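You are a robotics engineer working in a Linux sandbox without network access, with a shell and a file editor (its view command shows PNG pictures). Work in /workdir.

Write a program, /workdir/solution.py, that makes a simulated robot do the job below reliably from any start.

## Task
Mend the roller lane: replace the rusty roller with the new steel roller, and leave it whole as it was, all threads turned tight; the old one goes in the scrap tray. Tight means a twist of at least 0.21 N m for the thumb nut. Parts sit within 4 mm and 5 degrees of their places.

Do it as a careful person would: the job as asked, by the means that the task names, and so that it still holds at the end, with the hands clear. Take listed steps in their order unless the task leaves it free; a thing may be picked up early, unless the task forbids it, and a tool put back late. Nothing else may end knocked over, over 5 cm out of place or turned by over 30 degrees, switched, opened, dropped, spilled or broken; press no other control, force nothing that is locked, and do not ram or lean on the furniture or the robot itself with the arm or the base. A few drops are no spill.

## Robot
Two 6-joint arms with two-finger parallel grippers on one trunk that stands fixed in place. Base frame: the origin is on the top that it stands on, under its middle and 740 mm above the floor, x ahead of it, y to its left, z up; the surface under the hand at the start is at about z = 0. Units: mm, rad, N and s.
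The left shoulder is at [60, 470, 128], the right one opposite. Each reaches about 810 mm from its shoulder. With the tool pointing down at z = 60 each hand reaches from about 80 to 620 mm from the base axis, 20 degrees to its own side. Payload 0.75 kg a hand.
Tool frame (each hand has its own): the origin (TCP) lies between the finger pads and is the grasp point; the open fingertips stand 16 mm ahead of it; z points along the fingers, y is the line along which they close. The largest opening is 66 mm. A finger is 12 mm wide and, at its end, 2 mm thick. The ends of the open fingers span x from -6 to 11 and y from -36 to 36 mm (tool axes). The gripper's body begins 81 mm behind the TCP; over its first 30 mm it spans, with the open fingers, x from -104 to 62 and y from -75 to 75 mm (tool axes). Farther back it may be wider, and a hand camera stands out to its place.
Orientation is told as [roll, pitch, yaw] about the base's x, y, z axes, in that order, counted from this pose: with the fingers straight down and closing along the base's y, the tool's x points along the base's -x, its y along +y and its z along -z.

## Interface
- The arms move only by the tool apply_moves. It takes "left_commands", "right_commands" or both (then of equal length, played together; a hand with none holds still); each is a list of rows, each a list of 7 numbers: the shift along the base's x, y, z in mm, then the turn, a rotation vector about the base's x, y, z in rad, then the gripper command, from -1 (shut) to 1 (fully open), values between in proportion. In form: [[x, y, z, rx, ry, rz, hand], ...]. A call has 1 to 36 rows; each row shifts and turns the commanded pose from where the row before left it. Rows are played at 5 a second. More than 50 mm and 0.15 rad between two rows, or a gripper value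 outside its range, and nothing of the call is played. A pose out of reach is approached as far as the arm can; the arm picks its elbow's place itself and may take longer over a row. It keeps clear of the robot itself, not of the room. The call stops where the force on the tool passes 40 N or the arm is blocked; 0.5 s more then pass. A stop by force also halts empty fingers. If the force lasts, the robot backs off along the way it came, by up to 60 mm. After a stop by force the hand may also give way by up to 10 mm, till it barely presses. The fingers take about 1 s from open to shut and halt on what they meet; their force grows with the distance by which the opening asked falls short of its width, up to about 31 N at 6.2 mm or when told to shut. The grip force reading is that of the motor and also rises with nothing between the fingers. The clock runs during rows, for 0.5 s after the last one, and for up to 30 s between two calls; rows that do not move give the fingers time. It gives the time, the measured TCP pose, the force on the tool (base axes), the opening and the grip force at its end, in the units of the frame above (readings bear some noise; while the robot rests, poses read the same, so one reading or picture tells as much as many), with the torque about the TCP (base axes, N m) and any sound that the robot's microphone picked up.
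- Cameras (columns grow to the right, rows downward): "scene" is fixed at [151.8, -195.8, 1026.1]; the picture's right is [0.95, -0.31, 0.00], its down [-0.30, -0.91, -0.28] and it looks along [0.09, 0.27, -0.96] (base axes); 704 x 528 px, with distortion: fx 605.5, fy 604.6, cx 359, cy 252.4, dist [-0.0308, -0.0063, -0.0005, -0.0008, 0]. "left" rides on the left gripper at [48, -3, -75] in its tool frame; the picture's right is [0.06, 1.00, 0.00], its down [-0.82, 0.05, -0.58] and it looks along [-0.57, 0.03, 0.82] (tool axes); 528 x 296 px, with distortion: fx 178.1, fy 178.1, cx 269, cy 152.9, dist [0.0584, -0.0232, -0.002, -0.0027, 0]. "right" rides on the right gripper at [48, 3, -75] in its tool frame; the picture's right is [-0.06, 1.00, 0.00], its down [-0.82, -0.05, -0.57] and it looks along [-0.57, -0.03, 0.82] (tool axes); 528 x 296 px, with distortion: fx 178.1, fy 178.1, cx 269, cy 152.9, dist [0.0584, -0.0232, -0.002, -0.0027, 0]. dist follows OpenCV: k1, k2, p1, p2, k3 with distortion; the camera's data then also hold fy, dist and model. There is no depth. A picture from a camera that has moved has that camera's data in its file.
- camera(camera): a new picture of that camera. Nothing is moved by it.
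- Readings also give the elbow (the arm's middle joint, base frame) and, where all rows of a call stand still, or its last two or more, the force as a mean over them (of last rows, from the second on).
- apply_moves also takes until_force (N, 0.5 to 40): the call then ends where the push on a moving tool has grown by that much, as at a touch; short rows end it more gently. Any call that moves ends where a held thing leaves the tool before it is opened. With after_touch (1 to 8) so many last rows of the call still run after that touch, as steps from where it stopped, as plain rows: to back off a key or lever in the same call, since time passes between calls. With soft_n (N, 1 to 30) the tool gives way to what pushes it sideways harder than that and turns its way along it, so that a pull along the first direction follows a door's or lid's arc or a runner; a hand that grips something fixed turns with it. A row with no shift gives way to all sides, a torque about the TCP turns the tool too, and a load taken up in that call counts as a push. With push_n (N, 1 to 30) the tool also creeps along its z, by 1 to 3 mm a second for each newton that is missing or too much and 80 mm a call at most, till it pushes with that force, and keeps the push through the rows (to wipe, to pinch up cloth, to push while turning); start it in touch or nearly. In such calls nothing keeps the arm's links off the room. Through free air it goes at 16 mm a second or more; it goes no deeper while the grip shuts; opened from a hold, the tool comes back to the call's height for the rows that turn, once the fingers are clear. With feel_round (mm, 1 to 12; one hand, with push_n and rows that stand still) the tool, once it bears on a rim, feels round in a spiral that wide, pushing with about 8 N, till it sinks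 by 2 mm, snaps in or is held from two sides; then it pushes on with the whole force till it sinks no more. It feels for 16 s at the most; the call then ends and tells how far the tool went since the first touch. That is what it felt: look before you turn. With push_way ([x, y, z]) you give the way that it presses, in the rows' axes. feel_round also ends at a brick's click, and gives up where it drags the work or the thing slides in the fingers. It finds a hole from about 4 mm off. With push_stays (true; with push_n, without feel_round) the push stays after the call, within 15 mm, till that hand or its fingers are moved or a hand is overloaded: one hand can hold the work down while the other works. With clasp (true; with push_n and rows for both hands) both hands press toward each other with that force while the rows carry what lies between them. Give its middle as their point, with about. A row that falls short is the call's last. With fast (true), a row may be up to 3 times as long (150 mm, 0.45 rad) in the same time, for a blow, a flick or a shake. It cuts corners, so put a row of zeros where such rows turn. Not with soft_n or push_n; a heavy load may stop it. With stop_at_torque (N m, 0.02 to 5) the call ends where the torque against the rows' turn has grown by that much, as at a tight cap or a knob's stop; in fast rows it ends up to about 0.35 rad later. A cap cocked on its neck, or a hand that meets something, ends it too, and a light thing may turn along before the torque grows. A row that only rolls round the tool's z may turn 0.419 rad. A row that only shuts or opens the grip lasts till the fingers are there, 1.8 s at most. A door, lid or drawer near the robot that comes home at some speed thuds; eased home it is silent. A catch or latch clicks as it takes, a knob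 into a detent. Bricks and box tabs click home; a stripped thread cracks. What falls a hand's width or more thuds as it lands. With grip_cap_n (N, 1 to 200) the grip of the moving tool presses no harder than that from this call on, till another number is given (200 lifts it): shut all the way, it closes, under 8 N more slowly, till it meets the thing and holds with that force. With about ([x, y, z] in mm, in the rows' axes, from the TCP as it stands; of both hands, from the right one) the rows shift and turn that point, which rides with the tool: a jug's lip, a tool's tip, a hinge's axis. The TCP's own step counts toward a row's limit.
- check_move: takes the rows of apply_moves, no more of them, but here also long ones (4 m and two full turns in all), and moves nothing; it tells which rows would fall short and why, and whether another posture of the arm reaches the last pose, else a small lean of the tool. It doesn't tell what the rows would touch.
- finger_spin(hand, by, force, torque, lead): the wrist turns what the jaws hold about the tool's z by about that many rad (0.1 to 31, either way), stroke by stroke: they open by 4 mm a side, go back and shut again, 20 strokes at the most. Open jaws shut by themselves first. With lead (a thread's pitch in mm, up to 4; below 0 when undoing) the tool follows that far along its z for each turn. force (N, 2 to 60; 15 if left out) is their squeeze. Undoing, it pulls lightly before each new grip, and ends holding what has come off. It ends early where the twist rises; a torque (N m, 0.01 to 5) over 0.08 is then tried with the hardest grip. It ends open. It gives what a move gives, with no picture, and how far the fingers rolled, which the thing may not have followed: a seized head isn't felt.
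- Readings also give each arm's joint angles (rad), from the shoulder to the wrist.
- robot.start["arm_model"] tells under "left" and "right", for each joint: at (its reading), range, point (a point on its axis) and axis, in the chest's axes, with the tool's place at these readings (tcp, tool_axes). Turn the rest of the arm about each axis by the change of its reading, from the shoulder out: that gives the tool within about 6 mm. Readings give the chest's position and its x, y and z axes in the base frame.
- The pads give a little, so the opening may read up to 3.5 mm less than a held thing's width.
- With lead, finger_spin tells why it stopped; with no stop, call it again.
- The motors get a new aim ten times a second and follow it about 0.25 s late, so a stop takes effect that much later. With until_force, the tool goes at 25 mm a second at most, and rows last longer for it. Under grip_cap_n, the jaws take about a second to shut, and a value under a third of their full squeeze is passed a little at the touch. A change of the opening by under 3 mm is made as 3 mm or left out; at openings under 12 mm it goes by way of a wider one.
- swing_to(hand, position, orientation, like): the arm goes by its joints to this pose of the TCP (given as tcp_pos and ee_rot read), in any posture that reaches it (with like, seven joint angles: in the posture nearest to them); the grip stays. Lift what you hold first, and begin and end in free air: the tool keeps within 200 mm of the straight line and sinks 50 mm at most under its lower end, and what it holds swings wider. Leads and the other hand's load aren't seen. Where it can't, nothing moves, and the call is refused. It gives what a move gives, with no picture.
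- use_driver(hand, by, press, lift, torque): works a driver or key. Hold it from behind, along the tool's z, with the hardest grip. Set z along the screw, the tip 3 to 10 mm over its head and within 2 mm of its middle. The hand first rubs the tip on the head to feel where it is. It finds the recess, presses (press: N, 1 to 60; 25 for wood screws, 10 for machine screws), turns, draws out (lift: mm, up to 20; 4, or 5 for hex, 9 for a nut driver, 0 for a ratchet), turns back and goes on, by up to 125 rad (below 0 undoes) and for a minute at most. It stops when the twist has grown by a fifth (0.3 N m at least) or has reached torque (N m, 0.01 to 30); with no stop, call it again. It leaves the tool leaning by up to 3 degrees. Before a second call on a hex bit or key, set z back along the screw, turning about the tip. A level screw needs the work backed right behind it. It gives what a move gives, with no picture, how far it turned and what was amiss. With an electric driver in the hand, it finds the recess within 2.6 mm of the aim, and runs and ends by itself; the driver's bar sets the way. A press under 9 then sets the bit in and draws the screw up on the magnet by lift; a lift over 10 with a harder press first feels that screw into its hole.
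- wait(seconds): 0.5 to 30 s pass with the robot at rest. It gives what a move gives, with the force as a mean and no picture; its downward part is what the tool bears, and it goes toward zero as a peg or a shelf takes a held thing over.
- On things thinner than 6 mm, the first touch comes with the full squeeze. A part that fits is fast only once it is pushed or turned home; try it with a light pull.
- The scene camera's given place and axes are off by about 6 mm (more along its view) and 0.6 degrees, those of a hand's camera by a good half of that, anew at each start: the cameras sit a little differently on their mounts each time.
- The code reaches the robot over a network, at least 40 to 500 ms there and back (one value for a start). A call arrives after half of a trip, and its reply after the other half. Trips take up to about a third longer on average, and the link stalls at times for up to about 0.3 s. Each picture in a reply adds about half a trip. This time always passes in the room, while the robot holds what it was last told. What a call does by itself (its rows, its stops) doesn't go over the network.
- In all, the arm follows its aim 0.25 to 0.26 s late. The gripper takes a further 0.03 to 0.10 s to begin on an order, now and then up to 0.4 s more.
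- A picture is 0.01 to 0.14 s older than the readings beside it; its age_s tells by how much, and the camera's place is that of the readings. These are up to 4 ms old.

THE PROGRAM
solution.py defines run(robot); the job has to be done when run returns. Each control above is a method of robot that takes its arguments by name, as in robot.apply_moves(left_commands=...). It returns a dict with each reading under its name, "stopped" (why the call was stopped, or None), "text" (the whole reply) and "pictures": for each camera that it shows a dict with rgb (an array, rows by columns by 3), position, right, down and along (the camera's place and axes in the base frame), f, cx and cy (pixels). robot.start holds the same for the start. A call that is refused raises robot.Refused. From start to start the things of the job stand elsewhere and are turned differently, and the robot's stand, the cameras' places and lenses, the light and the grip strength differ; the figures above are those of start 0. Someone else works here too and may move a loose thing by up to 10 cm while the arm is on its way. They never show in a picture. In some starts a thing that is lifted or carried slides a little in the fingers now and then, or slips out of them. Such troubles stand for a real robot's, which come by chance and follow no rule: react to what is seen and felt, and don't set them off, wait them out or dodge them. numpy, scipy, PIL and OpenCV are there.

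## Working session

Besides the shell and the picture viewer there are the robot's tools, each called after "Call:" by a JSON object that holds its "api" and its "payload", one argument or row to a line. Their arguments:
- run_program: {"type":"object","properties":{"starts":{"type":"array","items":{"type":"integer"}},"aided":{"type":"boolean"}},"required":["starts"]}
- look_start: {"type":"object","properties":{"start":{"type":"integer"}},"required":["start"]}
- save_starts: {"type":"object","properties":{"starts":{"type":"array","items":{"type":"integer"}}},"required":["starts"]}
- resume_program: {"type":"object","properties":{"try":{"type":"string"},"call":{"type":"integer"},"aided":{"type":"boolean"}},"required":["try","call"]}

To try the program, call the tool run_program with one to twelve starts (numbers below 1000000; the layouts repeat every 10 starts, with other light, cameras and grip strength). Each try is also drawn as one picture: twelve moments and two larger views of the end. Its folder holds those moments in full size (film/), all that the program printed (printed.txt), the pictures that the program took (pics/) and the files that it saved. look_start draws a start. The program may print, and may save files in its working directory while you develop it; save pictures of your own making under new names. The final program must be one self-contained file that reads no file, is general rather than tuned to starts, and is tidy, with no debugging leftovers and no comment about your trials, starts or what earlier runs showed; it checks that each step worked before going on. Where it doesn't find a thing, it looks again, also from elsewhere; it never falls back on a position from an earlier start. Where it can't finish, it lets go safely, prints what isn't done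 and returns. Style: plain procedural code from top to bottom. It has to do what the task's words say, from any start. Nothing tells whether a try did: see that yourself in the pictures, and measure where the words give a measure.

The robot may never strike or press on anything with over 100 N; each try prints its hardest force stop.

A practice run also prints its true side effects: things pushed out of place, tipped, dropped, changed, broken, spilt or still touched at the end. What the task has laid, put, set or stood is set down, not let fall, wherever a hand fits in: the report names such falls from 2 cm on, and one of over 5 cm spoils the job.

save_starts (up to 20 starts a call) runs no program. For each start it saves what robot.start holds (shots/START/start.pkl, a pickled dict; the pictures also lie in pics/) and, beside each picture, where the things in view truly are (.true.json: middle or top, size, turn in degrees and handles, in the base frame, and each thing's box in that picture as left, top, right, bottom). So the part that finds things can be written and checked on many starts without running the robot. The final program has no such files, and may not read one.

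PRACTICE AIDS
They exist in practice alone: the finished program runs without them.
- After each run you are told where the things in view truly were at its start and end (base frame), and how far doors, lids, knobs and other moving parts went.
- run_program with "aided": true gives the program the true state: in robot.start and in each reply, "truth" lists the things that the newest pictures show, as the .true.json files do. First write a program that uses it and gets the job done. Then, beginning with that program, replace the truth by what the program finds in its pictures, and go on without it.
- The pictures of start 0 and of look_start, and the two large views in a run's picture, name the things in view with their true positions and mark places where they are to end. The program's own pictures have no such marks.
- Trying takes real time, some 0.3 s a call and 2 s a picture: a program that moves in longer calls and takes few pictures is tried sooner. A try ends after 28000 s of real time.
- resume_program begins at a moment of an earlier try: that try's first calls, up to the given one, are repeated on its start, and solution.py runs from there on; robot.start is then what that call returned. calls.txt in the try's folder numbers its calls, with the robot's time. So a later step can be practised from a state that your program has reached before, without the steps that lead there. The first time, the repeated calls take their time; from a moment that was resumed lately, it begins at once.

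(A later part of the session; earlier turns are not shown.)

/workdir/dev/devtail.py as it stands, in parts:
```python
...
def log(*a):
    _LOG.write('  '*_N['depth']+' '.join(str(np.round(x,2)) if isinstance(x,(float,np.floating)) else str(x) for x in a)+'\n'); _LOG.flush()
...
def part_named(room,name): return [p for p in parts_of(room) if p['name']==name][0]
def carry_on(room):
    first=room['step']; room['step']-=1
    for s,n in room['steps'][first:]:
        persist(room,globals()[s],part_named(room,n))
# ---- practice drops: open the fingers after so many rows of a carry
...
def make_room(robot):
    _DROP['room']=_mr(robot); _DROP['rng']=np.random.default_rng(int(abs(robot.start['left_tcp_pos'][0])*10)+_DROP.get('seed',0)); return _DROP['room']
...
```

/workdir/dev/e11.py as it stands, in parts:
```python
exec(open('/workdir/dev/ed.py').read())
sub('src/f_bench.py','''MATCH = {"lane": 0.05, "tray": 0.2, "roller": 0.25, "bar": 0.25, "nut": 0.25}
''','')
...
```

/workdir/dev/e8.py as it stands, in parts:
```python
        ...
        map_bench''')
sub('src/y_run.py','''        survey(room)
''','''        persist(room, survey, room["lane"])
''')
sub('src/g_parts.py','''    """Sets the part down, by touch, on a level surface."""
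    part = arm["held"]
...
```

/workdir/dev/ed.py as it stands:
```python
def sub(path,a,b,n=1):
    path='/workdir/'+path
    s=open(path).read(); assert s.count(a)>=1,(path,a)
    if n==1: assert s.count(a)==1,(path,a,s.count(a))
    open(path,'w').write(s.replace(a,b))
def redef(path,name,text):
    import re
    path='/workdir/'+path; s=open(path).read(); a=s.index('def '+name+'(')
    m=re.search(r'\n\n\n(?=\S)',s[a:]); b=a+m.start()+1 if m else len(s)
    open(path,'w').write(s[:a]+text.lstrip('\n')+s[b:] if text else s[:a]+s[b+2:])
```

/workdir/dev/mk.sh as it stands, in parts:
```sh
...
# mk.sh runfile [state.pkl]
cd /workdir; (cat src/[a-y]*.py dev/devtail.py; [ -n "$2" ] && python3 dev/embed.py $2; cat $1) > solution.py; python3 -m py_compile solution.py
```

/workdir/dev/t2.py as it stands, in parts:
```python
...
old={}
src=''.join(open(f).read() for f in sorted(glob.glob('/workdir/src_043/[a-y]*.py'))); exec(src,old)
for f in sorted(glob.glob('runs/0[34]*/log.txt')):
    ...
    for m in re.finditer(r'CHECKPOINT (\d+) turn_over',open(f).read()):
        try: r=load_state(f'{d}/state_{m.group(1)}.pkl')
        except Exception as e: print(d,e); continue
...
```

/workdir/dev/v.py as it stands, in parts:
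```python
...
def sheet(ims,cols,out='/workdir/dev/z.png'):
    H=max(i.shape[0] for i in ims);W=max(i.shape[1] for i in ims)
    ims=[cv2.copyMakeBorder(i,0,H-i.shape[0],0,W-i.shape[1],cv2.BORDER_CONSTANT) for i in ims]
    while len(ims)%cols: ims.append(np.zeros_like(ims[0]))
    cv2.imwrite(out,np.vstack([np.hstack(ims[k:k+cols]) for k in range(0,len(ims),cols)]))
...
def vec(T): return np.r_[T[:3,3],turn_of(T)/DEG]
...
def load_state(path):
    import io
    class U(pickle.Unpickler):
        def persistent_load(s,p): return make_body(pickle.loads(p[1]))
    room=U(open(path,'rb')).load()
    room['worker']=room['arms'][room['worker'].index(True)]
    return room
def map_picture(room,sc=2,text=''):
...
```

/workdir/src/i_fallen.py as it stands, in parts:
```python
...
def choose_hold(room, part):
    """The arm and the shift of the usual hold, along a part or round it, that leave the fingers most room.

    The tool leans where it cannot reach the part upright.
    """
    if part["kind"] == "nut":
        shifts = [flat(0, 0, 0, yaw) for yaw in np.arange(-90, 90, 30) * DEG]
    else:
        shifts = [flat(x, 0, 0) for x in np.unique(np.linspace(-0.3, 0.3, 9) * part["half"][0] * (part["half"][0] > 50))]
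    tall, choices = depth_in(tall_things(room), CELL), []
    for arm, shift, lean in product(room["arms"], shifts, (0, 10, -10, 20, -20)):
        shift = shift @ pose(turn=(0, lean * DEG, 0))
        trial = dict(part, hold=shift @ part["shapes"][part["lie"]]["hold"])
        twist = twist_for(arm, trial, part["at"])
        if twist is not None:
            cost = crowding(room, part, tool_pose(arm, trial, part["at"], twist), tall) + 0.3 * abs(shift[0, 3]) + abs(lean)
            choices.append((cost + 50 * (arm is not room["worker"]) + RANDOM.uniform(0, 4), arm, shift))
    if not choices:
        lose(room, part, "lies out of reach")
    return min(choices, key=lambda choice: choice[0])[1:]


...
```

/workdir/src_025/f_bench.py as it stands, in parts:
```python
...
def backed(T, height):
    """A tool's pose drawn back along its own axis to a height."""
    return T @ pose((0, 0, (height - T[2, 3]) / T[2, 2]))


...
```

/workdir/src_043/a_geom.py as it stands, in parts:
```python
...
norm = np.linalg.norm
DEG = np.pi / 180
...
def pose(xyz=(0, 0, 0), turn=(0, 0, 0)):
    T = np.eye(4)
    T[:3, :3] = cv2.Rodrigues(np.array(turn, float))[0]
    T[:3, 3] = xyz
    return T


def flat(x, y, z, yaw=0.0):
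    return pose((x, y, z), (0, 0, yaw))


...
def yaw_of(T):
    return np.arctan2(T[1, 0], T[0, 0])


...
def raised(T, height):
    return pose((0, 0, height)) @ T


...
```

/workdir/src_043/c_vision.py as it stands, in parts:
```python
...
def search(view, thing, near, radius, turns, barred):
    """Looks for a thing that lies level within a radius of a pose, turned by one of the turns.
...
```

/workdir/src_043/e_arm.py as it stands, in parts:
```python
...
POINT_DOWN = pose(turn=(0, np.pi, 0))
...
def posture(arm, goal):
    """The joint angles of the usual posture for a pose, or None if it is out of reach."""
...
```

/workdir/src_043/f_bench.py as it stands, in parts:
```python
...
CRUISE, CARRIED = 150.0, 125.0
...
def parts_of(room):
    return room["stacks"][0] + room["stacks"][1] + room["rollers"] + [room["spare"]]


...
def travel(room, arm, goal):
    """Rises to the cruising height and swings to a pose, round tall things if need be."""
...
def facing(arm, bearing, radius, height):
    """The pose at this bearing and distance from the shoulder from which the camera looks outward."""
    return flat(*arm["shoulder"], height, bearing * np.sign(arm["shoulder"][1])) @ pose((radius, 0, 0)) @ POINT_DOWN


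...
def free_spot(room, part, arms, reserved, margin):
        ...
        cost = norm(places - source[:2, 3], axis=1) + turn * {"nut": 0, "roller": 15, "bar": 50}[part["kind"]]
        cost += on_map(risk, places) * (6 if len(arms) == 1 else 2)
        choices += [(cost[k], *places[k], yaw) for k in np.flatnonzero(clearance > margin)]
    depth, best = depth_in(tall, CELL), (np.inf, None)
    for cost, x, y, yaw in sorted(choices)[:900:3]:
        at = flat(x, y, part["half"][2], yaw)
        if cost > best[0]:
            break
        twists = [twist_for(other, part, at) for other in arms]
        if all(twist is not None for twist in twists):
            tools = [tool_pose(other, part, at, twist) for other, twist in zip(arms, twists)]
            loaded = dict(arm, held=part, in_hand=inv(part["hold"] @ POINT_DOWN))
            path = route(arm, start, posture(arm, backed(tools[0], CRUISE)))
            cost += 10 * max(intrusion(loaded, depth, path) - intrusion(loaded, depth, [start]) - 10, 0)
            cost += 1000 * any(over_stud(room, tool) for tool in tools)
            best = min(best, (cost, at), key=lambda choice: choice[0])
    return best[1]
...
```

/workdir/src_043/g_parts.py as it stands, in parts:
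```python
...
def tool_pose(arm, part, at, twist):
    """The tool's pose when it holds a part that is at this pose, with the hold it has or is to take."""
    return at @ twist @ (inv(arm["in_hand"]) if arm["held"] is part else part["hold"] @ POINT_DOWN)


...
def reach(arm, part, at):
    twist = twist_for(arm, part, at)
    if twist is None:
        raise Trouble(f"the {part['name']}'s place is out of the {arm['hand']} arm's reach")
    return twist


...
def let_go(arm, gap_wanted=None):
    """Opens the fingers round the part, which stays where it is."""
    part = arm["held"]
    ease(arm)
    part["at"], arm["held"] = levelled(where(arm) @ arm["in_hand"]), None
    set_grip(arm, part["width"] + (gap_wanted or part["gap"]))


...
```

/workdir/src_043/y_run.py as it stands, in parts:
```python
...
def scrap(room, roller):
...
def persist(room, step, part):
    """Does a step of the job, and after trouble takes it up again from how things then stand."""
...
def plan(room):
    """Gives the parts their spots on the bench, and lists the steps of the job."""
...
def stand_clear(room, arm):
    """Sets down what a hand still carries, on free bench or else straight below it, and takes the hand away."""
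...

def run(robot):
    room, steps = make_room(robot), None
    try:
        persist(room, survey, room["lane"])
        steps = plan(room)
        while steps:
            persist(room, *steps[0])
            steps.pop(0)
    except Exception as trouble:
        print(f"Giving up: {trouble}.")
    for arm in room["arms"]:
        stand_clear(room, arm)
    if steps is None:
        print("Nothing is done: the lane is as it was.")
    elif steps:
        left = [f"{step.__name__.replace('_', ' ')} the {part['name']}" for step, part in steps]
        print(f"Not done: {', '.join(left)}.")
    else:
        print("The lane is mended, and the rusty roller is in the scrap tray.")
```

```bash
cd /workdir; cat > dev/t3.py <<'E'
exec(open('/workdir/dev/v.py').read())
r=load_state('runs/043_start162/state_674.pkl'); arm=r['arms'][0]
for name,lean,tip,ys in (('nut',37*DEG,90*DEG,[0]),('rail',0,54*DEG,None)):
  for side,skew in product((-90,90),(0,-18,18,-35,35)):
    line_=[]
    for radius in range(320, 480 - 2 * abs(skew), 20):
        spot=facing(arm,0,radius,10)@POINT_DOWN@flat(0,0,0,(side+skew)*DEG)
        y=0 if ys else -np.sign(side)*np.pi/2
        qs=[posture(arm,raised(spot@pose(turn=(0,l,0))@flat(0,0,0,y)@POINT_DOWN,h)) for l,h in ((lean,5),(lean,150),(lean-tip/2,120),(lean-tip,100),(lean-tip,5))]
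        if any(q is None for q in qs): line_.append('None'); continue
        qs=np.array(qs); u=np.unwrap(qs[:,5])
        line_.append(f'{u[0]:.1f}>{u[-1]:.1f}|{qs[:,4].min():.1f}-{qs[:,4].max():.1f}')
    print(name,side,skew,line_)
E
python3 dev/t3.py 2>&1 | sed 's/np.float64//g' | cut -c1-230
```

```text
nut -90 0 ['-0.8>-2.6|1.1-1.5', '-0.8>-2.5|1.1-1.5', '-0.9>-2.5|1.1-1.5', '-0.9>-2.5|1.1-1.5', '-0.9>-2.4|1.1-1.5', '-1.0>-2.4|1.2-1.5', '-1.0>-2.3|1.2-1.5', '-1.1>-2.3|1.2-1.6']
nut -90 -18 ['-0.9>-2.6|0.9-1.7', '-1.0>-2.6|0.9-1.7', '-1.0>-2.6|0.9-1.7', '-1.0>-2.5|0.9-1.7', '-1.1>-2.5|0.9-1.7', '-1.1>-2.5|1.0-1.8', '-1.2>-2.4|1.0-1.8']
nut -90 18 ['-0.7>-2.6|1.1-1.6', '-0.7>-2.5|1.1-1.6', '-0.7>-2.5|1.1-1.6', '-0.8>-2.4|1.1-1.6', '-0.8>-2.4|1.1-1.7', '-0.8>-2.4|1.1-1.7', '-0.9>-2.3|1.2-1.7']
nut -90 -35 ['-1.0>-2.7|0.7-1.8', '-1.1>-2.7|0.7-1.8', '-1.1>-2.7|0.7-1.9', '-1.1>-2.6|0.7-1.9', '-1.2>-2.6|0.7-1.9']
nut -90 35 ['-0.6>-2.6|1.0-1.7', '-0.6>-2.6|0.9-1.7', '-0.6>-2.5|0.9-1.8', '-0.6>-2.5|0.9-1.8', '-0.7>-2.4|0.9-1.8']
nut 90 0 ['0.7>2.5|1.1-1.5', '0.8>2.5|1.1-1.5', '0.8>2.5|1.1-1.5', '0.8>2.4|1.1-1.5', '0.9>2.4|1.2-1.5', '0.9>2.3|1.2-1.5', '0.9>2.3|1.2-1.5', '1.0>2.2|1.3-1.6']
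nut 90 -18 ['0.6>2.5|1.1-1.6', '0.6>2.5|1.1-1.6', '0.7>2.4|1.1-1.7', '0.7>2.4|1.1-1.7', '0.7>2.3|1.1-1.7', '0.8>2.3|1.1-1.7', '0.8>2.3|1.1-1.8']
nut 90 18 ['0.8>2.6|0.9-1.6', '0.9>2.5|0.9-1.6', '0.9>2.5|0.9-1.7', '1.0>2.5|1.0-1.7', '1.0>2.4|1.0-1.7', '1.0>2.4|1.0-1.7', '1.1>2.3|1.0-1.8']
nut 90 -35 ['0.5>2.6|0.9-1.8', '0.5>2.5|0.9-1.8', '0.5>2.5|0.9-1.8', '0.5>2.4|0.9-1.8', '0.6>2.4|0.9-1.9']
nut 90 35 ['0.9>2.7|0.7-1.8', '1.0>2.6|0.7-1.8', '1.0>2.6|0.7-1.8', '1.1>2.6|0.8-1.9', '1.1>2.5|0.8-1.9']
rail -90 0 ['-0.1>-1.0|0.8-1.5', '-0.1>-1.0|0.8-1.5', '-0.1>-0.9|0.9-1.5', '-0.1>-0.9|0.9-1.5', '-0.0>-0.9|0.9-1.5', '-0.0>-0.8|1.0-1.5', '-0.0>-0.8|1.0-1.6', '-0.0>-0.7|1.0-1.6']
rail -90 -18 ['-0.4>-1.1|0.8-1.7', '-0.4>-1.0|0.8-1.7', '-0.4>-1.0|0.9-1.7', '-0.4>-1.0|0.9-1.7', '-0.4>-0.9|0.9-1.8', '-0.4>-0.9|1.0-1.8', '-0.4>-0.8|1.0-1.8']
rail -90 18 ['0.3>-1.0|0.8-1.3', '0.3>-1.0|0.8-1.3', '0.3>-0.9|0.9-1.3', '0.3>-0.9|0.9-1.3', '0.3>-0.8|0.9-1.4', '0.3>-0.8|1.0-1.4', '0.3>-0.8|1.0-1.4']
rail -90 -35 ['-0.7>-1.2|0.8-1.8', '-0.7>-1.1|0.8-1.8', '-0.7>-1.1|0.9-1.9', '-0.7>-1.1|0.9-1.9', '-0.7>-1.0|0.9-1.9']
rail -90 35 ['0.6>-1.0|0.8-1.3', '0.6>-1.0|0.8-1.3', '0.6>-1.0|0.9-1.3', '0.6>-0.9|0.9-1.3', '0.6>-0.9|0.9-1.4']
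rail 90 0 ['-0.1>1.0|0.8-1.5', '-0.1>0.9|0.8-1.5', '-0.1>0.9|0.9-1.5', '-0.1>0.8|0.9-1.5', '-0.0>0.8|0.9-1.5', '-0.0>0.8|1.0-1.5', '-0.0>0.7|1.0-1.5', '-0.0>0.7|1.0-1.5']
rail 90 -18 ['-0.4>1.0|0.8-1.3', '-0.4>0.9|0.8-1.3', '-0.4>0.9|0.9-1.3', '-0.4>0.8|0.9-1.3', '-0.4>0.8|0.9-1.4', '-0.4>0.7|1.0-1.4', '-0.4>0.7|1.0-1.4']
rail 90 18 ['0.3>1.0|0.8-1.6', '0.3>1.0|0.8-1.7', '0.3>0.9|0.9-1.7', '0.3>0.9|0.9-1.7', '0.3>0.9|0.9-1.7', '0.3>0.8|1.0-1.7', '0.3>0.8|1.0-1.8']
rail 90 -35 ['-0.7>1.0|0.8-1.3', '-0.7>1.0|0.8-1.3', '-0.7>0.9|0.9-1.3', '-0.7>0.9|0.9-1.3', '-0.7>0.8|0.9-1.4']
rail 90 35 ['0.6>1.1|0.8-1.8', '0.6>1.1|0.8-1.8', '0.6>1.0|0.9-1.9', '0.6>1.0|0.9-1.9', '0.6>1.0|0.9-1.9']
```

```bash
cd /workdir; cp src_043/i_fallen.py src/i_fallen.py; cat > dev/e1.py <<'E'
exec(open('/workdir/dev/ed.py').read())
redef('src/g_parts.py','twist_for','''
def twist_for(arm, part, at, reserve=0.0):
    """How to turn the grip about a part's axes of symmetry so that the arm reaches it, and so much farther. Or None.

    With a toppled bar the wrist stays near its middle, as it has to turn far to tip that over.
    """
    out = at[:2, 3] - arm["shoulder"]
    yaws = [np.arctan2(out[1], out[0]) - yaw_of(at)] if part["kind"] == "nut" else [0.0, np.pi]
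    wrist_limit = 1.9 if part["lie"] and part["half"][0] > 50 else 2.7
    for lean in np.array([0, 6, -6, 12, -12] if part["kind"] == "roller" else [0]) * DEG:
        for yaw in yaws:
            twist = flat(0, 0, 0, yaw) @ pose(turn=(lean, 0, 0))
            T = flat(*(reserve * out / norm(out)), 0) @ tool_pose(arm, part, at, twist)
            postures = [posture(arm, T), posture(arm, backed(T, CRUISE + 10))]
            if all(q is not None and abs(q[5]) < wrist_limit for q in postures):
                return twist
    return None
''')
sub('src/f_bench.py','twists = [twist_for(other, part, at) for other in arms]','twists = [twist_for(other, part, at, 10) for other in arms]')
E
python3 dev/e1.py
cat > dev/t4.py <<'E'
exec(open('/workdir/dev/v.py').read())
import re
old={}
src=''.join(open(f).read() for f in sorted(glob.glob('/workdir/src_043/[a-y]*.py'))); exec(src,old)
from multiprocessing import Pool
def one(f):
    d=os.path.dirname(f)
    m=re.search(r'CHECKPOINT (\d+) before 0',open(f).read())
    if not m: return None
    out=[]
    for ns in (old,globals()):
        r=load_state(f'{d}/state_{m.group(1)}.pkl')
        for p in parts_of(r): p['spot']=None
        t=time.process_time(); steps=ns['plan'](r); t=time.process_time()-t
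        ps=[r['rusty']]+r['stacks'][0]+r['stacks'][1]
        out.append(' '.join('None' if p['spot'] is None else '(%d,%d,%d)'%tuple(np.round(vec(p['spot'])[[0,1,5]])) for p in ps)+f" scrap@{[s.__name__ for s,_ in steps].index('scrap')} {t:.0f}s")
    return d+' lane %s\n   '%np.round(vec(r['lane']['at'])[[0,1,5]])+out[0]+('\n   '+out[1] if out[0].split('scrap')[0]!=out[1].split('scrap')[0] else '')
fs=sorted(glob.glob('runs/04[23]*/log.txt'),key=lambda f:f.split('/')[1][-1])
with Pool(4) as p:
    for s in p.map(one,fs): print(s)
E
nproc; python3 dev/t4.py 2>&1 | cut -c1-200
```

```text
2
runs/043_start150 lane [191. 143. -91.]
   (160,-140,50) (380,110,0) (360,350,-60) (480,470,-90) (380,40,0) (420,520,-90) (540,520,-90) scrap@6 1s
   (160,-120,40) (380,110,0) (360,350,-60) (480,470,-90) (380,40,0) (420,520,-90) (540,520,-90) scrap@6 2s
runs/042_start1040 lane [205. 145. -92.]
   (160,-130,50) (400,120,0) (360,360,-60) (410,420,-60) (390,50,0) (450,490,-60) (510,540,120) scrap@6 1s
   (150,-80,-10) (400,120,0) (360,360,-60) (410,420,-60) (390,50,0) (450,490,-60) (510,540,120) scrap@6 1s
runs/042_start1021 lane [ 303.  265. -111.]
   (180,30,-50) (300,10,0) (440,470,-40) (460,540,-40) (80,190,0) (490,600,-40) (270,640,70) scrap@6 1s
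runs/043_start151 lane [ 316.  276. -111.]
   (180,30,-60) (270,40,0) (500,470,-60) (520,570,-60) (460,150,0) (340,600,-60) (590,590,-60) scrap@6 1s
runs/042_start1042 lane [340. 216. -95.]
   (340,-10,180) (80,190,0) (480,540,-130) (140,170,-110) (380,630,0) (440,600,-130) (560,530,-130) scrap@6 6s
runs/043_start162 lane [335. 219. -95.]
   (180,0,-10) (350,450,0) (380,550,-60) (130,210,-110) (320,530,0) (450,570,-60) (500,600,-60) scrap@6 13s
runs/042_start1032 lane [331. 214. -95.]
   (180,-10,0) (330,450,0) (340,520,-50) (420,550,-60) (90,150,0) (140,190,-90) (480,550,-60) scrap@6 19s
runs/043_start1042 lane [340. 216. -95.]
   (180,0,-40) (280,0,0) (480,550,-130) (430,600,-130) (160,130,0) (530,530,-130) (280,720,-30) scrap@6 8s
runs/043_start152 lane [338. 230. -95.]
   (190,10,0) (150,190,0) (340,550,-50) (460,570,-70) (80,190,0) (530,580,-70) (590,620,-70) scrap@6 9s
runs/042_start1053 lane [272. 213. -77.]
   (300,0,10) (330,460,0) (410,400,-80) (460,450,-80) (0,170,0) (60,190,-60) (340,600,50) scrap@6 3s
runs/043_start153 lane [275. 217. -77.]
   (330,0,0) (330,470,0) (410,430,-80) (470,470,-80) (-20,200,0) (90,170,-80) (530,510,-80) scrap@6 2s
runs/043_start154 lane [221. 158. -66.]
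   (160,-140,-30) (300,670,0) (350,440,-80) (420,520,-90) (540,480,0) (-10,200,-60) (480,520,-90) scrap@6 18s
   (310,670,-140) (540,460,0) (350,440,-80) (420,520,-90) (540,530,0) (-10,200,-60) (480,520,-90) scrap@8 17s
runs/042_start134 lane [228. 165. -66.]
   (160,-140,-20) (500,420,0) (450,460,-120) (430,560,-120) (540,480,0) (380,600,-120) (20,200,120) scrap@6 7s
   (160,-140,-10) (500,420,0) (450,460,-120) (430,560,-120) (540,480,0) (380,600,-120) (20,200,120) scrap@6 7s
runs/043_start155 lane [305. 219. -74.]
   (150,70,-50) (110,200,0) (390,480,-70) (420,560,-70) (460,630,0) (20,190,50) (280,630,-110) scrap@6 15s
runs/042_start135 lane [294. 207. -74.]
   (150,70,-70) (500,380,0) (390,430,-70) (400,530,-70) (300,670,0) (430,580,-70) (470,650,-70) scrap@6 9s
runs/042_start1025 lane [300. 207. -74.]
   (160,60,-70) (520,520,0) (410,460,-80) (460,510,-80) (80,190,0) (10,190,-60) (320,590,-80) scrap@6 13s
runs/043_start156 lane [ 284.  244. -100.]
   (190,20,-10) (90,180,0) (410,470,-40) (470,540,-50) (210,-60,0) (530,570,130) (290,690,50) scrap@6 1s
   (190,20,-10) (90,180,0) (410,470,-40) (470,540,-50) (560,650,0) (530,570,130) (290,690,50) scrap@6 1s
runs/042_start1046 lane [ 272.  248. -100.]
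   (180,20,0) (350,470,0) (420,480,-60) (470,560,-70) (80,190,0) (530,560,110) (580,590,110) scrap@6 5s
runs/043_start157 lane [242. 197. -88.]
   (170,-70,40) (420,280,0) (340,430,-40) (430,550,-70) (50,180,0) (480,580,-70) (360,580,-70) scrap@6 2s
runs/043_start158 lane [285. 274. -94.]
   (180,30,-20) (390,620,0) (460,510,-90) (300,610,-50) (90,160,0) (30,200,-130) (520,480,-90) scrap@6 2s
runs/042_start1039 lane [ 401.  384. -121.]
   (230,50,-80) (350,630,0) (480,610,-40) (360,120,150) (320,70,0) (530,650,-40) (280,630,-100) scrap@6 2s
runs/043_start159 lane [ 402.  382. -121.]
   (180,30,-90) (290,90,0) (360,130,150) (490,610,-20) (270,20,0) (120,180,80) (270,640,-90) scrap@6 1s
```

```bash
cd /workdir; cat > dev/t5.py <<'E'
exec(open('/workdir/dev/v.py').read())
import re
ims=[]
for f in sorted(glob.glob('runs/04[23]*/log.txt'),key=lambda f:f.split('/')[1][-1]):
    d=os.path.dirname(f)
    m=re.search(r'CHECKPOINT (\d+) before 0',open(f).read())
    r=load_state(f'{d}/state_{m.group(1)}.pkl')
    res=[]
    for a in r['arms']:
        ok=[x for x in range(-30,100,2) if twist_for(a,r['spare'],r['spare']['at'],x) is not None]
        res.append(max(ok) if ok else None)
    print(d,np.round(vec(r['spare']['at'])[[0,1,5]]),'tray',np.round(vec(r['tray']['at'])[[0,1,5]]),res, "OUT" if "new roller's place is out" in open(f).read() else '', 'handover' if re.search(r'pick_up right new',open(f).read()) else '')
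    if d[-3:] in('154','134'): ims.append(map_picture(r,2.2,d))
sheet(ims,1)
E
python3 dev/t5.py 2>&1 | cut -c1-200; grep -h "SHORT" runs/04[23]*/log.txt | cut -c1-200 | sort | uniq -c | sort -rn | head -20
```

```text
runs/043_start150 [353. -80.   1.] tray [ 354. -207.  -14.] [-4, 98]  
runs/042_start1040 [360. -82.  -1.] tray [ 357. -207.  -14.] [-4, 98]  handover
runs/042_start1021 [362. -76.   1.] tray [ 420. -182.    6.] [-4, 98]  handover
runs/043_start151 [379. -65.   0.] tray [ 430. -172.    6.] [-4, 98]  handover
runs/042_start1042 [-44. 293. -90.] tray [ 489. -223.   -3.] [98, None]  
runs/043_start162 [356. -84.   1.] tray [ 471. -223.   -6.] [0, 98] OUT handover
runs/042_start1032 [356. -86.   1.] tray [ 472. -225.   -6.] [0, 98] OUT handover
runs/043_start1042 [366. -91.   4.] tray [ 489. -222.   -3.] [-2, 98]  handover
runs/043_start152 [361. -72.   1.] tray [ 476. -209.   -6.] [2, 98]  
runs/042_start1053 [252. -80.  -1.] tray [ 223. -185.   -6.] [40, 98]  
runs/043_start153 [261. -79.   0.] tray [ 231. -181.   -6.] [38, 98]  
runs/043_start154 [250. -78.   0.] tray [ 387. -196.    2.] [48, 98]  
runs/042_start134 [257. -72.   0.] tray [ 393. -190.    2.] [48, 98]  
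runs/043_start155 [268. -70.   1.] tray [ 158. -209.   17.] [34, 98]  
runs/042_start135 [258. -80.  -1.] tray [ 150. -215.   17.] [36, 98]  
runs/042_start1025 [260. -82.  -1.] tray [ 150. -221.   17.] [36, 98]  
runs/043_start156 [363. -67.   3.] tray [ 433. -185.   -2.] [0, 98] OUT handover
runs/042_start1046 [348. -62.   3.] tray [ 422. -181.   -2.] [2, 98] OUT handover
runs/043_start157 [368. -72.   1.] tray [ 354. -182.    6.] [0, 98]  
runs/043_start158 [256. -93.   1.] tray [ 283. -190.    2.] [36, 98]  
runs/042_start1039 [359. -84.  -1.] tray [ 275. -185.   13.] [-6, 98]  handover
runs/043_start159 [357. -79.  -1.] tray [ 277. -181.   13.] [2, 98] OUT handover
      2     SHORT left hand out of reach, approached as far as the arm can: row 6 (row 6: joint 6 at its end (1 is at the shoulder); short by 7.0 mm and 0.07 rad)
      2     SHORT left hand out of reach, approached as far as the arm can: row 6 (row 6: joint 6 at its end (1 is at the shoulder); short by 6.0 mm and 0.052 rad)
      1         SHORT right hand out of reach, approached as far as the arm can: row 18 (row 18: the arm is stretched; short by 6.0 mm and 0.0 rad)
      1         SHORT left hand out of reach, approached as far as the arm can: row 4 (row 4: the arm is stretched; short by 5.0 mm and 0.07 rad)
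      1         SHORT left hand out of reach, approached as far as the arm can: row 3 (row 3: the arm is stretched; short by 5.0 mm and 0.087 rad)
      1         SHORT left hand out of reach, approached as far as the arm can: row 18 (row 18: the arm is stretched; short by 5.0 mm and 0.0 rad)
```

View /workdir/dev/z.png

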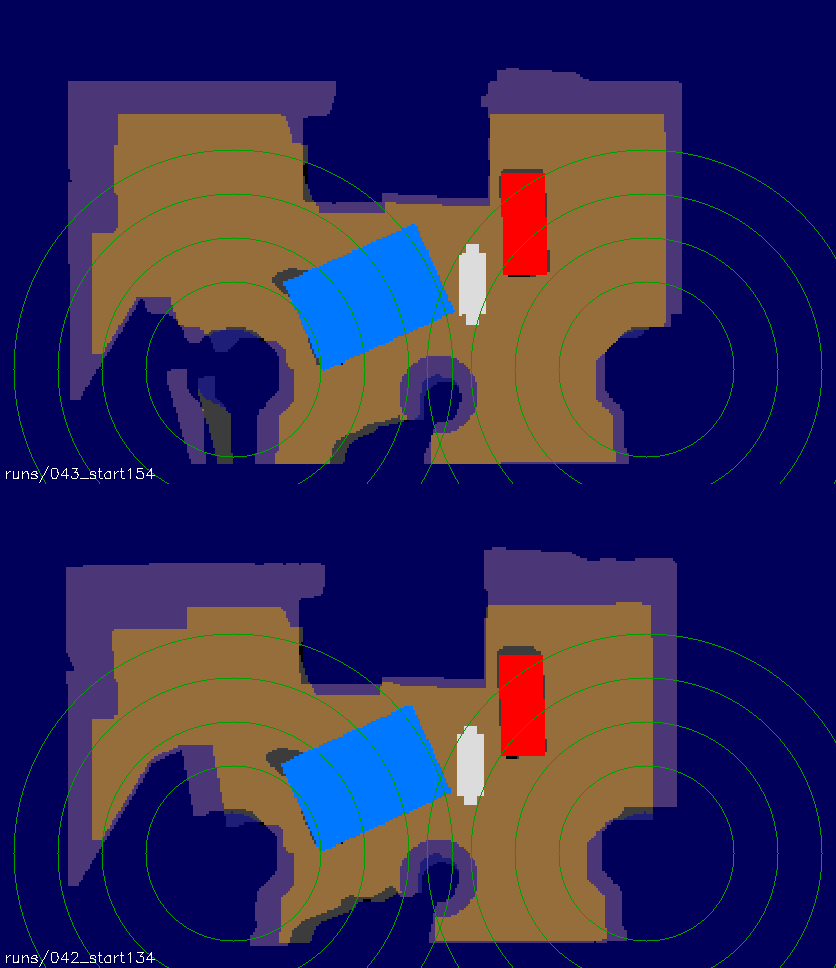

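```bash
cd /workdir; diff src_043/g_parts.py src/g_parts.py | head -5; cat > dev/e1.py <<'E'
exec(open('/workdir/dev/ed.py').read())
sub('src/g_parts.py','''    part = arm["held"]
    try:
        twist = reach(arm, part, at)
        travel(''','''    part = arm["held"]
    twist = reach(arm, part, at)
    try:
        travel(''')
sub('src/y_run.py','''def run(robot):
    room, steps = make_room(robot), None
    try:
        persist(room, survey, room["lane"])
        steps = plan(room)
        while steps:
            persist(room, *steps[0])
            steps.pop(0)
''','''def work_through(room, steps):
    """Does the steps in turn, and strikes them off. Once it is out of the lane, the old roller can wait till the end."""
    while steps:
        step, part = steps[0]
        try:
            persist(room, step, part)
        except Trouble:
            if step is not scrap or part["place"] is not None or len(steps) == 1:
                raise
            for arm in room["arms"]:
                stand_clear(room, arm)
            steps.append((step, part))
        steps.pop(0)


def run(robot):
    room, steps = make_room(robot), None
    try:
        persist(room, survey, room["lane"])
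        steps = plan(room)
        work_through(room, steps)
''')
sub('dev/devtail.py','''    for s,n in room['steps'][first:]:
        persist(room,globals()[s],part_named(room,n))''','''    work_through(room,[(globals()[s],part_named(room,n)) for s,n in room['steps'][first:]])''')
E
python3 dev/e1.py; diff -r src_043 src; cat dev/embed.py; dev/mk.sh dev/x19.py runs/043_start162/state_674.pkl
```

```text
10,11c10,14
< def twist_for(arm, part, at):
<     """How to turn the grip about a part's axes of symmetry so that the arm reaches it. None if it cannot."""
---
> def twist_for(arm, part, at, reserve=0.0):
diff -r src_043/f_bench.py src/f_bench.py
362c362
<         twists = [twist_for(other, part, at) for other in arms]
---
>         twists = [twist_for(other, part, at, 10) for other in arms]
diff -r src_043/g_parts.py src/g_parts.py
10,11c10,14
< def twist_for(arm, part, at):
<     """How to turn the grip about a part's axes of symmetry so that the arm reaches it. None if it cannot."""
---
> def twist_for(arm, part, at, reserve=0.0):
>     """How to turn the grip about a part's axes of symmetry so that the arm reaches it, and so much farther. Or None.
> 
>     With a toppled bar the wrist stays near its middle, as it has to turn far to tip that over.
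>     """
13a17
>     wrist_limit = 1.9 if part["lie"] and part["half"][0] > 50 else 2.7
17c21
<             T = tool_pose(arm, part, at, twist)
---
>             T = flat(*(reserve * out / norm(out)), 0) @ tool_pose(arm, part, at, twist)
19c23
<             if all(q is not None and abs(q[5]) < 2.7 for q in postures):
---
>             if all(q is not None and abs(q[5]) < wrist_limit for q in postures):
115a120
>     twist = reach(arm, part, at)
117d121
<         twist = reach(arm, part, at)
diff -r src_043/y_run.py src/y_run.py
113a114,128
> def work_through(room, steps):
>     """Does the steps in turn, and strikes them off. Once it is out of the lane, the old roller can wait till the end."""
>     while steps:
>         step, part = steps[0]
>         try:
>             persist(room, step, part)
>         except Trouble:
>             if step is not scrap or part["place"] is not None or len(steps) == 1:
>                 raise
>             for arm in room["arms"]:
>                 stand_clear(room, arm)
>             steps.append((step, part))
>         steps.pop(0)
> 
> 
119,121c134
<         while steps:
<             persist(room, *steps[0])
<             steps.pop(0)
---
>         work_through(room, steps)
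import sys,base64,zlib,re
print("_STATE=%r"%base64.b85encode(zlib.compress(open(sys.argv[1],'rb').read(),9)).decode())
print("_CALLS=%s"%re.search(r'state_(\d+)',sys.argv[1]).group(1))
```

Call:
{"api": "resume_program", "payload": {
  "try": "043_start162",
  "call": 674
}}

```text
start 162: the program ran to its end; ended at 2008 s after 784 calls; force stops 0; side effects: none; picture: runs/044_start162/film.png
truly, at the start (base frame, mm): roller lane frame middle [335.0, 227.0, 51.0], turned -95.0 degrees; steel roller middle [347.0, 364.0, 45.0], turned -95.0 degrees; steel roller middle [342.0, 309.0, 45.0], turned -95.0 degrees; steel roller middle [338.0, 254.0, 45.0], turned -95.0 degrees; steel roller middle [355.0, -76.0, 30.0], turned -90.0 degrees; steel roller middle [328.0, 145.0, 45.0], turned -95.0 degrees; steel roller middle [323.0, 90.0, 45.0], turned -95.0 degrees; keeper bar middle [250.0, 234.0, 56.0], turned -95.0 degrees; guide rail middle [250.0, 234.0, 75.0], turned -95.0 degrees; keeper bar middle [420.0, 220.0, 56.0], turned -95.0 degrees; guide rail middle [420.0, 220.0, 75.0], turned -95.0 degrees; thumb nut middle [250.0, 234.0, 96.0], turned -95.0 degrees; thumb nut middle [420.0, 220.0, 96.0], turned -95.0 degrees; rusty roller middle [333.0, 200.0, 45.0], turned -95.0 degrees; scrap tray top [467.0, -214.0, 4.0], turned -96.0 degrees; roller lane leaflet middle [608.0, 169.0, 133.0], turned -87.0 degrees
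truly, at the end (base frame, mm): roller lane frame middle [335.0, 227.0, 51.0], turned -95.0 degrees; steel roller middle [347.0, 363.0, 45.0], turned -95.0 degrees; steel roller middle [342.0, 309.0, 45.0], turned -95.0 degrees; steel roller middle [337.0, 254.0, 45.0], turned -95.0 degrees; steel roller middle [333.0, 200.0, 45.0], turned -95.0 degrees; steel roller middle [328.0, 144.0, 45.0], turned -95.0 degrees; steel roller middle [323.0, 89.0, 45.0], turned -95.0 degrees; keeper bar middle [250.0, 234.0, 56.0], turned -95.0 degrees; guide rail middle [251.0, 235.0, 75.0], turned -95.0 degrees; keeper bar middle [420.0, 219.0, 56.0], turned -95.0 degrees; guide rail middle [421.0, 220.0, 75.0], turned -95.0 degrees; thumb nut middle [250.0, 234.0, 96.0], turned 27.0 degrees; thumb nut middle [420.0, 220.0, 96.0], turned 33.0 degrees; rusty roller middle [466.0, -214.0, 20.0], turned -96.0 degrees; scrap tray top [467.0, -214.0, 4.0], turned -96.0 degrees
Trouble: the near keeper bar is not where it was.
Trouble: the near keeper bar leaves the fingers no room.
Trouble: the near keeper bar slipped out of the fingers.
```

```bash
cd /workdir; grep -v "lower\|settle\|roll " runs/044_start162/log.txt | cut -c1-200 | head -150
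```

```text
CHECKPOINT 675 before 9 far guide rail t 946.1 cpu 1
CHECKPOINT 675 put_right far guide rail t 946.1 cpu 1
put_right far guide rail [c675]
  CHECKPOINT 675 turn_over t 946.1 cpu 1
  turn_over left [c675]
    open_bench left far guide rail [c675]
     -> [158.9 165.7   9.  -17. ]
    set_down left [158.9 165.7   9.   73. ] [c675]
      v0 hold ok 1.00/124 [0.9 0.3 0.3 0.  0.7 0.5]
      v1 locate far guide rail ok 1.00/132 at [ 151.8  151.1   53.4 -106.5] corr [-0.  -0.3 -0.1 -0.   0.  -0. ] thing [ 0.5  0.4  0.  -0. ]
    pick_up_fallen left far guide rail [0. 0. 0. 0.] [c694]
      v2 recognise True lie 1 [ 159.  166.    9.    0.   -0. -107.] TRUE None
        shares {0: 0.0, 1: 0.79}
      v3 recognise True lie 1 [ 159.  166.    9.    0.   -0. -107.] TRUE None
        shares {0: 0.0, 1: 0.91}
      grip 0 F=[1.6, -4.1, 7.2] T=[0.39, 0.16, -0.06] o=25.5 g=32.7
      lift left far guide rail 150.0 [c715]
        v4 hold ok 1.00/130 [-1.2  0.1 -0.  -0.2  0.3 -0.1]
  find_fallen far guide rail [c739]
    find_again left lane [c740]
      inspect left lane [c740]
        v5 search lane [334.9 219.2   0.  -93.1] 0.49 was [334.9 219.2   0.  -95.1] 0.5s
        v5 locate lane ok 0.81/576 at [309.  220.3 196.4  -5.7] corr [ 0.4  0.1  0.3  0.2 -0.1 -0. ] thing [-0.2 -0.1  0.   0.1]
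       -> True
    views_round [ 158.   165.7   16.3 -107.3] [c743]
      v6 locate lane ok 0.78/313 at [135.4 171.  202.5 -16.7] corr [-0.3 -0.1 -0.1 -0.  -0.1 -0. ] thing [0. 0. 0. 0.]
      v7 locate lane ok 0.81/285 at [ 71.4 190.1 201.3 -15.2] corr [-0.3  0.1  0.1  0.  -0.   0.1] thing [ 0.1 -0.   0.   0. ]
      v8 locate lane ok 0.83/450 at [ 212.5  234.5  197.7 -129. ] corr [-0.8 -0.8  0.7 -0.3  0.3  0. ] thing [ 0.2  0.1  0.  -0. ]
      v9 locate lane ok 0.75/366 at [122.2 280.2 203.4 -72.4] corr [ 0.5  0.4 -0.   0.1 -0.2 -0.1] thing [ 0. -0.  0. -0.]
    match 5 [ 167.  159.   12.    0.    0. -107.] 0.81
    views_round [ 166.8  158.5   12.2 -106.8] [c754]
      v11 locate lane ok 0.76/328 at [141.3 167.9 200.6 -16.2] corr [ 0.5  0.3 -0.4  0.2 -0.1 -0. ] thing [-0. -0.  0.  0.]
      v12 locate lane ok 0.81/292 at [ 80.4 179.3 201.7 -14.3] corr [ 0.   0.  -0.2  0.   0.   0. ] thing [-0. -0.  0.  0.]
      v13 locate lane ok 0.85/486 at [ 219.2  231.5  199.4 -127.9] corr [-0.8 -0.9  0.5 -0.3  0.2 -0. ] thing [ 0.1  0.1  0.  -0. ]
      v14 locate lane ok 0.76/372 at [127.5 278.9 202.6 -71.3] corr [ 0.3  0.4  0.3 -0.  -0.1  0. ] thing [ 0. -0.  0. -0.]
    match 9 [ 166.  157.   12.    0.    0. -107.] 0.88
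    v14 recognise True lie 1 [ 170.  160.    9.   -4.    0. -107.] TRUE None
      shares {0: 0.92, 1: 0.94}
  pick_up_fallen left far guide rail [0. 0. 0. 0.] [c763]
    v15 recognise True lie 1 [ 170.  159.    9.   -2.   -0. -107.] TRUE None
      shares {0: 0.0, 1: 0.75}
    v16 recognise True lie 1 [ 170.  160.   10.   -1.    0. -107.] TRUE None
      shares {0: 0.0, 1: 0.92}
    grip 0 F=[1.3, -1.3, 3.8] T=[0.22, -0.19, 0.02] o=25.5 g=32.5
    lift left far guide rail 150.0 [c783]
      v17 hold ok 1.00/131 [-0.7 -0.1 -0.8  0.1 -0.7 -0.2]
  CHECKPOINT 787 turn_over t 1102.7 cpu 10
  turn_over left [c787]
    open_bench left far guide rail [c787]
     -> [158.9 165.7   9.  -17. ]
    set_down left [158.9 165.7   9.   73. ] [c787]
      v18 hold ok 0.98/130 [-0.7 -0.1 -0.9  0.  -0.7 -0.2]
      v19 locate far guide rail ok 1.00/137 at [ 158.1  166.1   53.8 -106.4] corr [ 0.2  0.2 -0.7  0.1  0.1 -0. ] thing [ 0.2  0.2  0.  -0.2]
    pick_up_fallen left far guide rail [0. 0. 0. 0.] [c807]
      v20 recognise True lie 1 [ 159.  169.    9.    0.   -0. -107.] TRUE None
        shares {0: 0.0, 1: 0.86}
      v21 recognise True lie 1 [ 159.  170.    9.    1.   -0. -107.] TRUE None
        shares {0: 0.0, 1: 0.9}
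      grip 0 F=[0.1, 2.1, 3.0] T=[-0.14, 0.11, -0.07] o=25.5 g=33.2
      lift left far guide rail 150.0 [c828]
        v22 hold ok 1.00/129 [-0.4  0.1 -0.3 -0.2 -0.1  0.1]
  find_fallen far guide rail [c852]
    find_again left lane [c853]
      inspect left lane [c853]
        v23 search lane [335.  219.3   0.  -93. ] 0.49 was [335.  219.3   0.  -95. ] 0.6s
        v23 locate lane ok 0.82/594 at [309.3 222.3 197.   -5.4] corr [ 0.5  0.2  0.1  0.3 -0.1 -0. ] thing [-0.3 -0.1  0.   0. ]
       -> True
    views_round [ 160.5  166.7   15.6 -107.4] [c856]
      v24 locate lane ok 0.75/312 at [138.2 171.8 203.4 -16.9] corr [-0.4 -0.2 -0.2 -0.   0.1  0. ] thing [ 0.  0.  0. -0.]
      v25 locate lane ok 0.79/282 at [ 72.6 189.5 202.4 -14.3] corr [-0.1  0.2 -0.   0.  -0.1  0.1] thing [ 0. -0.  0.  0.]
      v26 locate lane ok 0.83/458 at [ 214.7  238.4  194.  -129. ] corr [-0.7 -0.6  0.6 -0.3  0.1 -0. ] thing [ 0.1  0.1  0.  -0. ]
      v27 locate lane ok 0.75/374 at [126.1 279.3 206.6 -72. ] corr [ 0.4  0.3  0.1 -0.  -0.  -0.1] thing [ 0. -0.  0.  0.]
    match 5 [ 154.  170.   12.    0.   -0. -108.] 0.81
    views_round [ 154.1  169.9   12.1 -107.7] [c867]
      v29 locate lane ok 0.74/301 at [129.8 181.2 199.4 -17.1] corr [ 0.4  0.3 -0.4  0.2 -0.1  0.1] thing [-0. -0.  0.  0.]
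      v30 locate lane ok 0.79/271 at [ 66.7 192.6 202.8 -15.6] corr [-0.1  0.  -0.2  0.1  0.   0. ] thing [ 0. -0.  0.  0.]
      v31 locate lane ok 0.83/421 at [ 208.8  239.   196.2 -129.4] corr [-0.7 -0.7  0.7 -0.2  0.3 -0. ] thing [ 0.1  0.1  0.  -0. ]
      v32 locate lane ok 0.74/353 at [122.7 278.  206.2 -73. ] corr [ 0.3  0.5 -0.   0.  -0.2  0.1] thing [ 0.  -0.1  0.  -0. ]
    match 9 [ 154.  169.   13.    0.   -0. -108.] 0.88
    v32 recognise True lie 0 [ 152.  168.   13.    0.    0. -107.] TRUE None
      shares {0: 0.96, 1: 0.75}
  pick_up_fallen left far guide rail [0. 0. 0. 0.] [c876]
    v33 recognise True lie 0 [ 152.  168.   14.    0.    0. -107.] TRUE None
      shares {0: 0.87, 1: 0.74}
    v34 recognise True lie 0 [ 152.  168.   14.    0.    0. -107.] TRUE None
      shares {0: 0.9, 1: 0.41}
    grip 0 F=[0.2, -3.0, 5.1] T=[0.43, -0.02, -0.03] o=17.7 g=33.3
    lift left far guide rail 150.0 [c896]
      v35 hold ok 0.99/161 [ 0.6  0.2  0.8 -0.1 -0.5 -0.1]
  put_on_bench left [c900]
    share_bench [c900]
    set_down left [ 130.  170.   13. -100.] [c900]
      v36 hold ok 1.00/163 [ 0.6  0.2  0.8 -0.1 -0.6 -0.1]
      v37 locate far guide rail ok 0.99/161 at [124.6 168.4  59.5 -99.4] corr [ 0.2 -0.1 -0.5 -0.1  0.1 -0.1] thing [0.7 0.6 0.  0. ]
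refit far guide rail [c919]
  take left far guide rail [c919]
    pick_up left far guide rail [c919]
      approach left far guide rail [c919]
        v38 locate far guide rail ok 1.00/121 at [124.4 167.2 151.7 -99.6] corr [ 0.1 -0.  -0.   0.  -0.  -0. ] thing [ 0.   0.3  0.  -0. ]
        v39 locate far guide rail ok 0.99/163 at [ 124.9  171.9   59.2 -100.1] corr [ 0.   0.1 -0.1 -0.   0.  -0. ] thing [ 0.2 -0.2  0.  -0. ]
        v40 locate far guide rail ok 0.99/182 at [126.9 168.   25.4 -99.6] corr [ 0.   0.   0.  -0.1  0.  -0. ] thing [-0.1 -0.2  0.   0. ]
      grip 0 F=[0.8, -1.9, 0.7] T=[-0.01, -0.04, -0.02] o=17.7 g=33.5
      lift left far guide rail [c931]
        v41 hold ok 1.00/163 [-0.5  0.1 -0.   0.2 -0.2  0.2]
  put_in_lane left [c934]
    seat left 0.0 [c934]
      v42 hold ok 0.98/159 [-0.4  0.1 -0.   0.1 -0.2  0.2]
      v42 locate lane ok 0.87/232 at [419.1 208.  146.4 -94.5] corr [ 0.4 -0.3  1.2  0.1 -0.2 -0. ] thing [-0.1  0.   0.  -0. ]
      v43 hold ok 0.97/157 [-0.4  0.1 -0.   0.1 -0.2  0.2]
      v43 locate lane ok 0.90/205 at [420.7 206.8 132.3 -95. ] corr [ 0.1  0.3  0.1 -0.  -0.1 -0. ] thing [-0.1 -0.1  0.  -0. ]
      work_down left [419.7 208.4  84.4  85.2] 0.0 [c950]
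       -> True
    offset_seen left far guide rail 2.0 [c969]
      v44 locate lane ok 0.83/370 at [420.5 209.6 124.4 -94.6] corr [-1.2 -0.1 -0.5  0.1 -0.1 -0.1] thing [0.3 0.  0.  0. ]
     -> [-0.47 -0.01  1.03]
CHECKPOINT 970 before 10 near keeper bar t 1322.0 cpu 21
refit near keeper bar [c970]
  take left near keeper bar [c970]
    pick_up left near keeper bar [c970]
      approach left near keeper bar [c970]
        v45 locate near keeper bar ok 1.00/109 at [500.4 594.3 151.5 -60.8] corr [ 0.8 -0.1 -0.3 -0.   0.2  0. ] thing [-0.9  0.5  0.   0.1]
        v46 locate near keeper bar FAILED 0.77/118 at [498.9 594.8  57.  -60.8] corr [ 0.  0.  0. -0.  0. -0.] thing [0. 0. 0. 0.]
        find_again left near keeper bar [c977]
          inspect left near keeper bar [c977]
            v47 search near keeper bar [472.3 673.6   6.  -62.6] 0.82 was [498.3 599.6   6.  -60.6] 0.3s
            v47 locate near keeper bar ok 0.69/105 at [479.8 585.3 203.2  28.9] corr [-0.1  0.   0.3  0.2  0.1  0. ] thing [-0.8 -0.4  0.   1.4]
           -> True
        TROUBLE find_again the near keeper bar is not where it was
      TROUBLE approach the near keeper bar is not where it was
    TROUBLE pick_up the near keeper bar is not where it was
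  TROUBLE take the near keeper bar is not where it was
TROUBLE refit the near keeper bar is not where it was
CHECKPOINT 981 put_right near keeper bar t 1342.1 cpu 22
put_right near keeper bar [c981]
  find_fallen near keeper bar [c981]
    find_again left lane [c981]
      inspect left lane [c981]
        v48 search lane [338.2 219.3   0.  -93. ] 0.46 was [335.2 219.3   0.  -95. ] 0.6s
        v48 locate lane ok 0.82/586 at [309.1 222.8 206.2  -4.8] corr [ 0.   0.2 -1.1  0.2 -0.2  0. ] thing [-0.  -0.1  0.   0. ]
       -> True
    views_round [471.5 673.2   6.  -61.2] [c983]
      v49 locate lane FAILED 0.00/0 at [448.  658.5 196.4  28.9] corr [ 0.  0.  0.  0.  0. -0.] thing [0. 0. 0. 0.]
      v50 locate lane FAILED 0.00/0 at [463.  587.8 199.3  83.3] corr [ 0.  0.  0. -0. -0.  0.] thing [0. 0. 0. 0.]
      v51 locate lane ok 0.65/32 at [392.2 714.4 202.6 -30.9] corr [ 0.  -0.1  0.4 -0.2  0.2  0. ] thing [-0.  0.  0.  0.]
      v52 locate lane ok 0.88/30 at [347.2 615.  202.9  26.4] corr [-0.2  0.3 -0.4  0.2  0.1 -0. ] thing [ 0. -0.  0. -0.]
    match 5 [473. 676.   4.  -0.  -0. -61.] 0.79
    views_round [473.4 675.9   3.7 -61.1] [c993]
      v54 locate lane FAILED 0.00/0 at [449.1 663.7 192.7  29. ] corr [ 0.  0.  0.  0. -0. -0.] thing [ 0.  0.  0. -0.]
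      v55 locate lane FAILED 0.00/0 at [466.3 587.9 200.2  83.7] corr [ 0.  0.  0. -0. -0. -0.] thing [ 0.  0.  0. -0.]
      v56 locate lane ok 0.76/35 at [393.6 717.9 203.6 -30.3] corr [ 0.2  0.  -0.1  0.2 -0.2  0. ] thing [-0.1 -0.   0.  -0. ]
```

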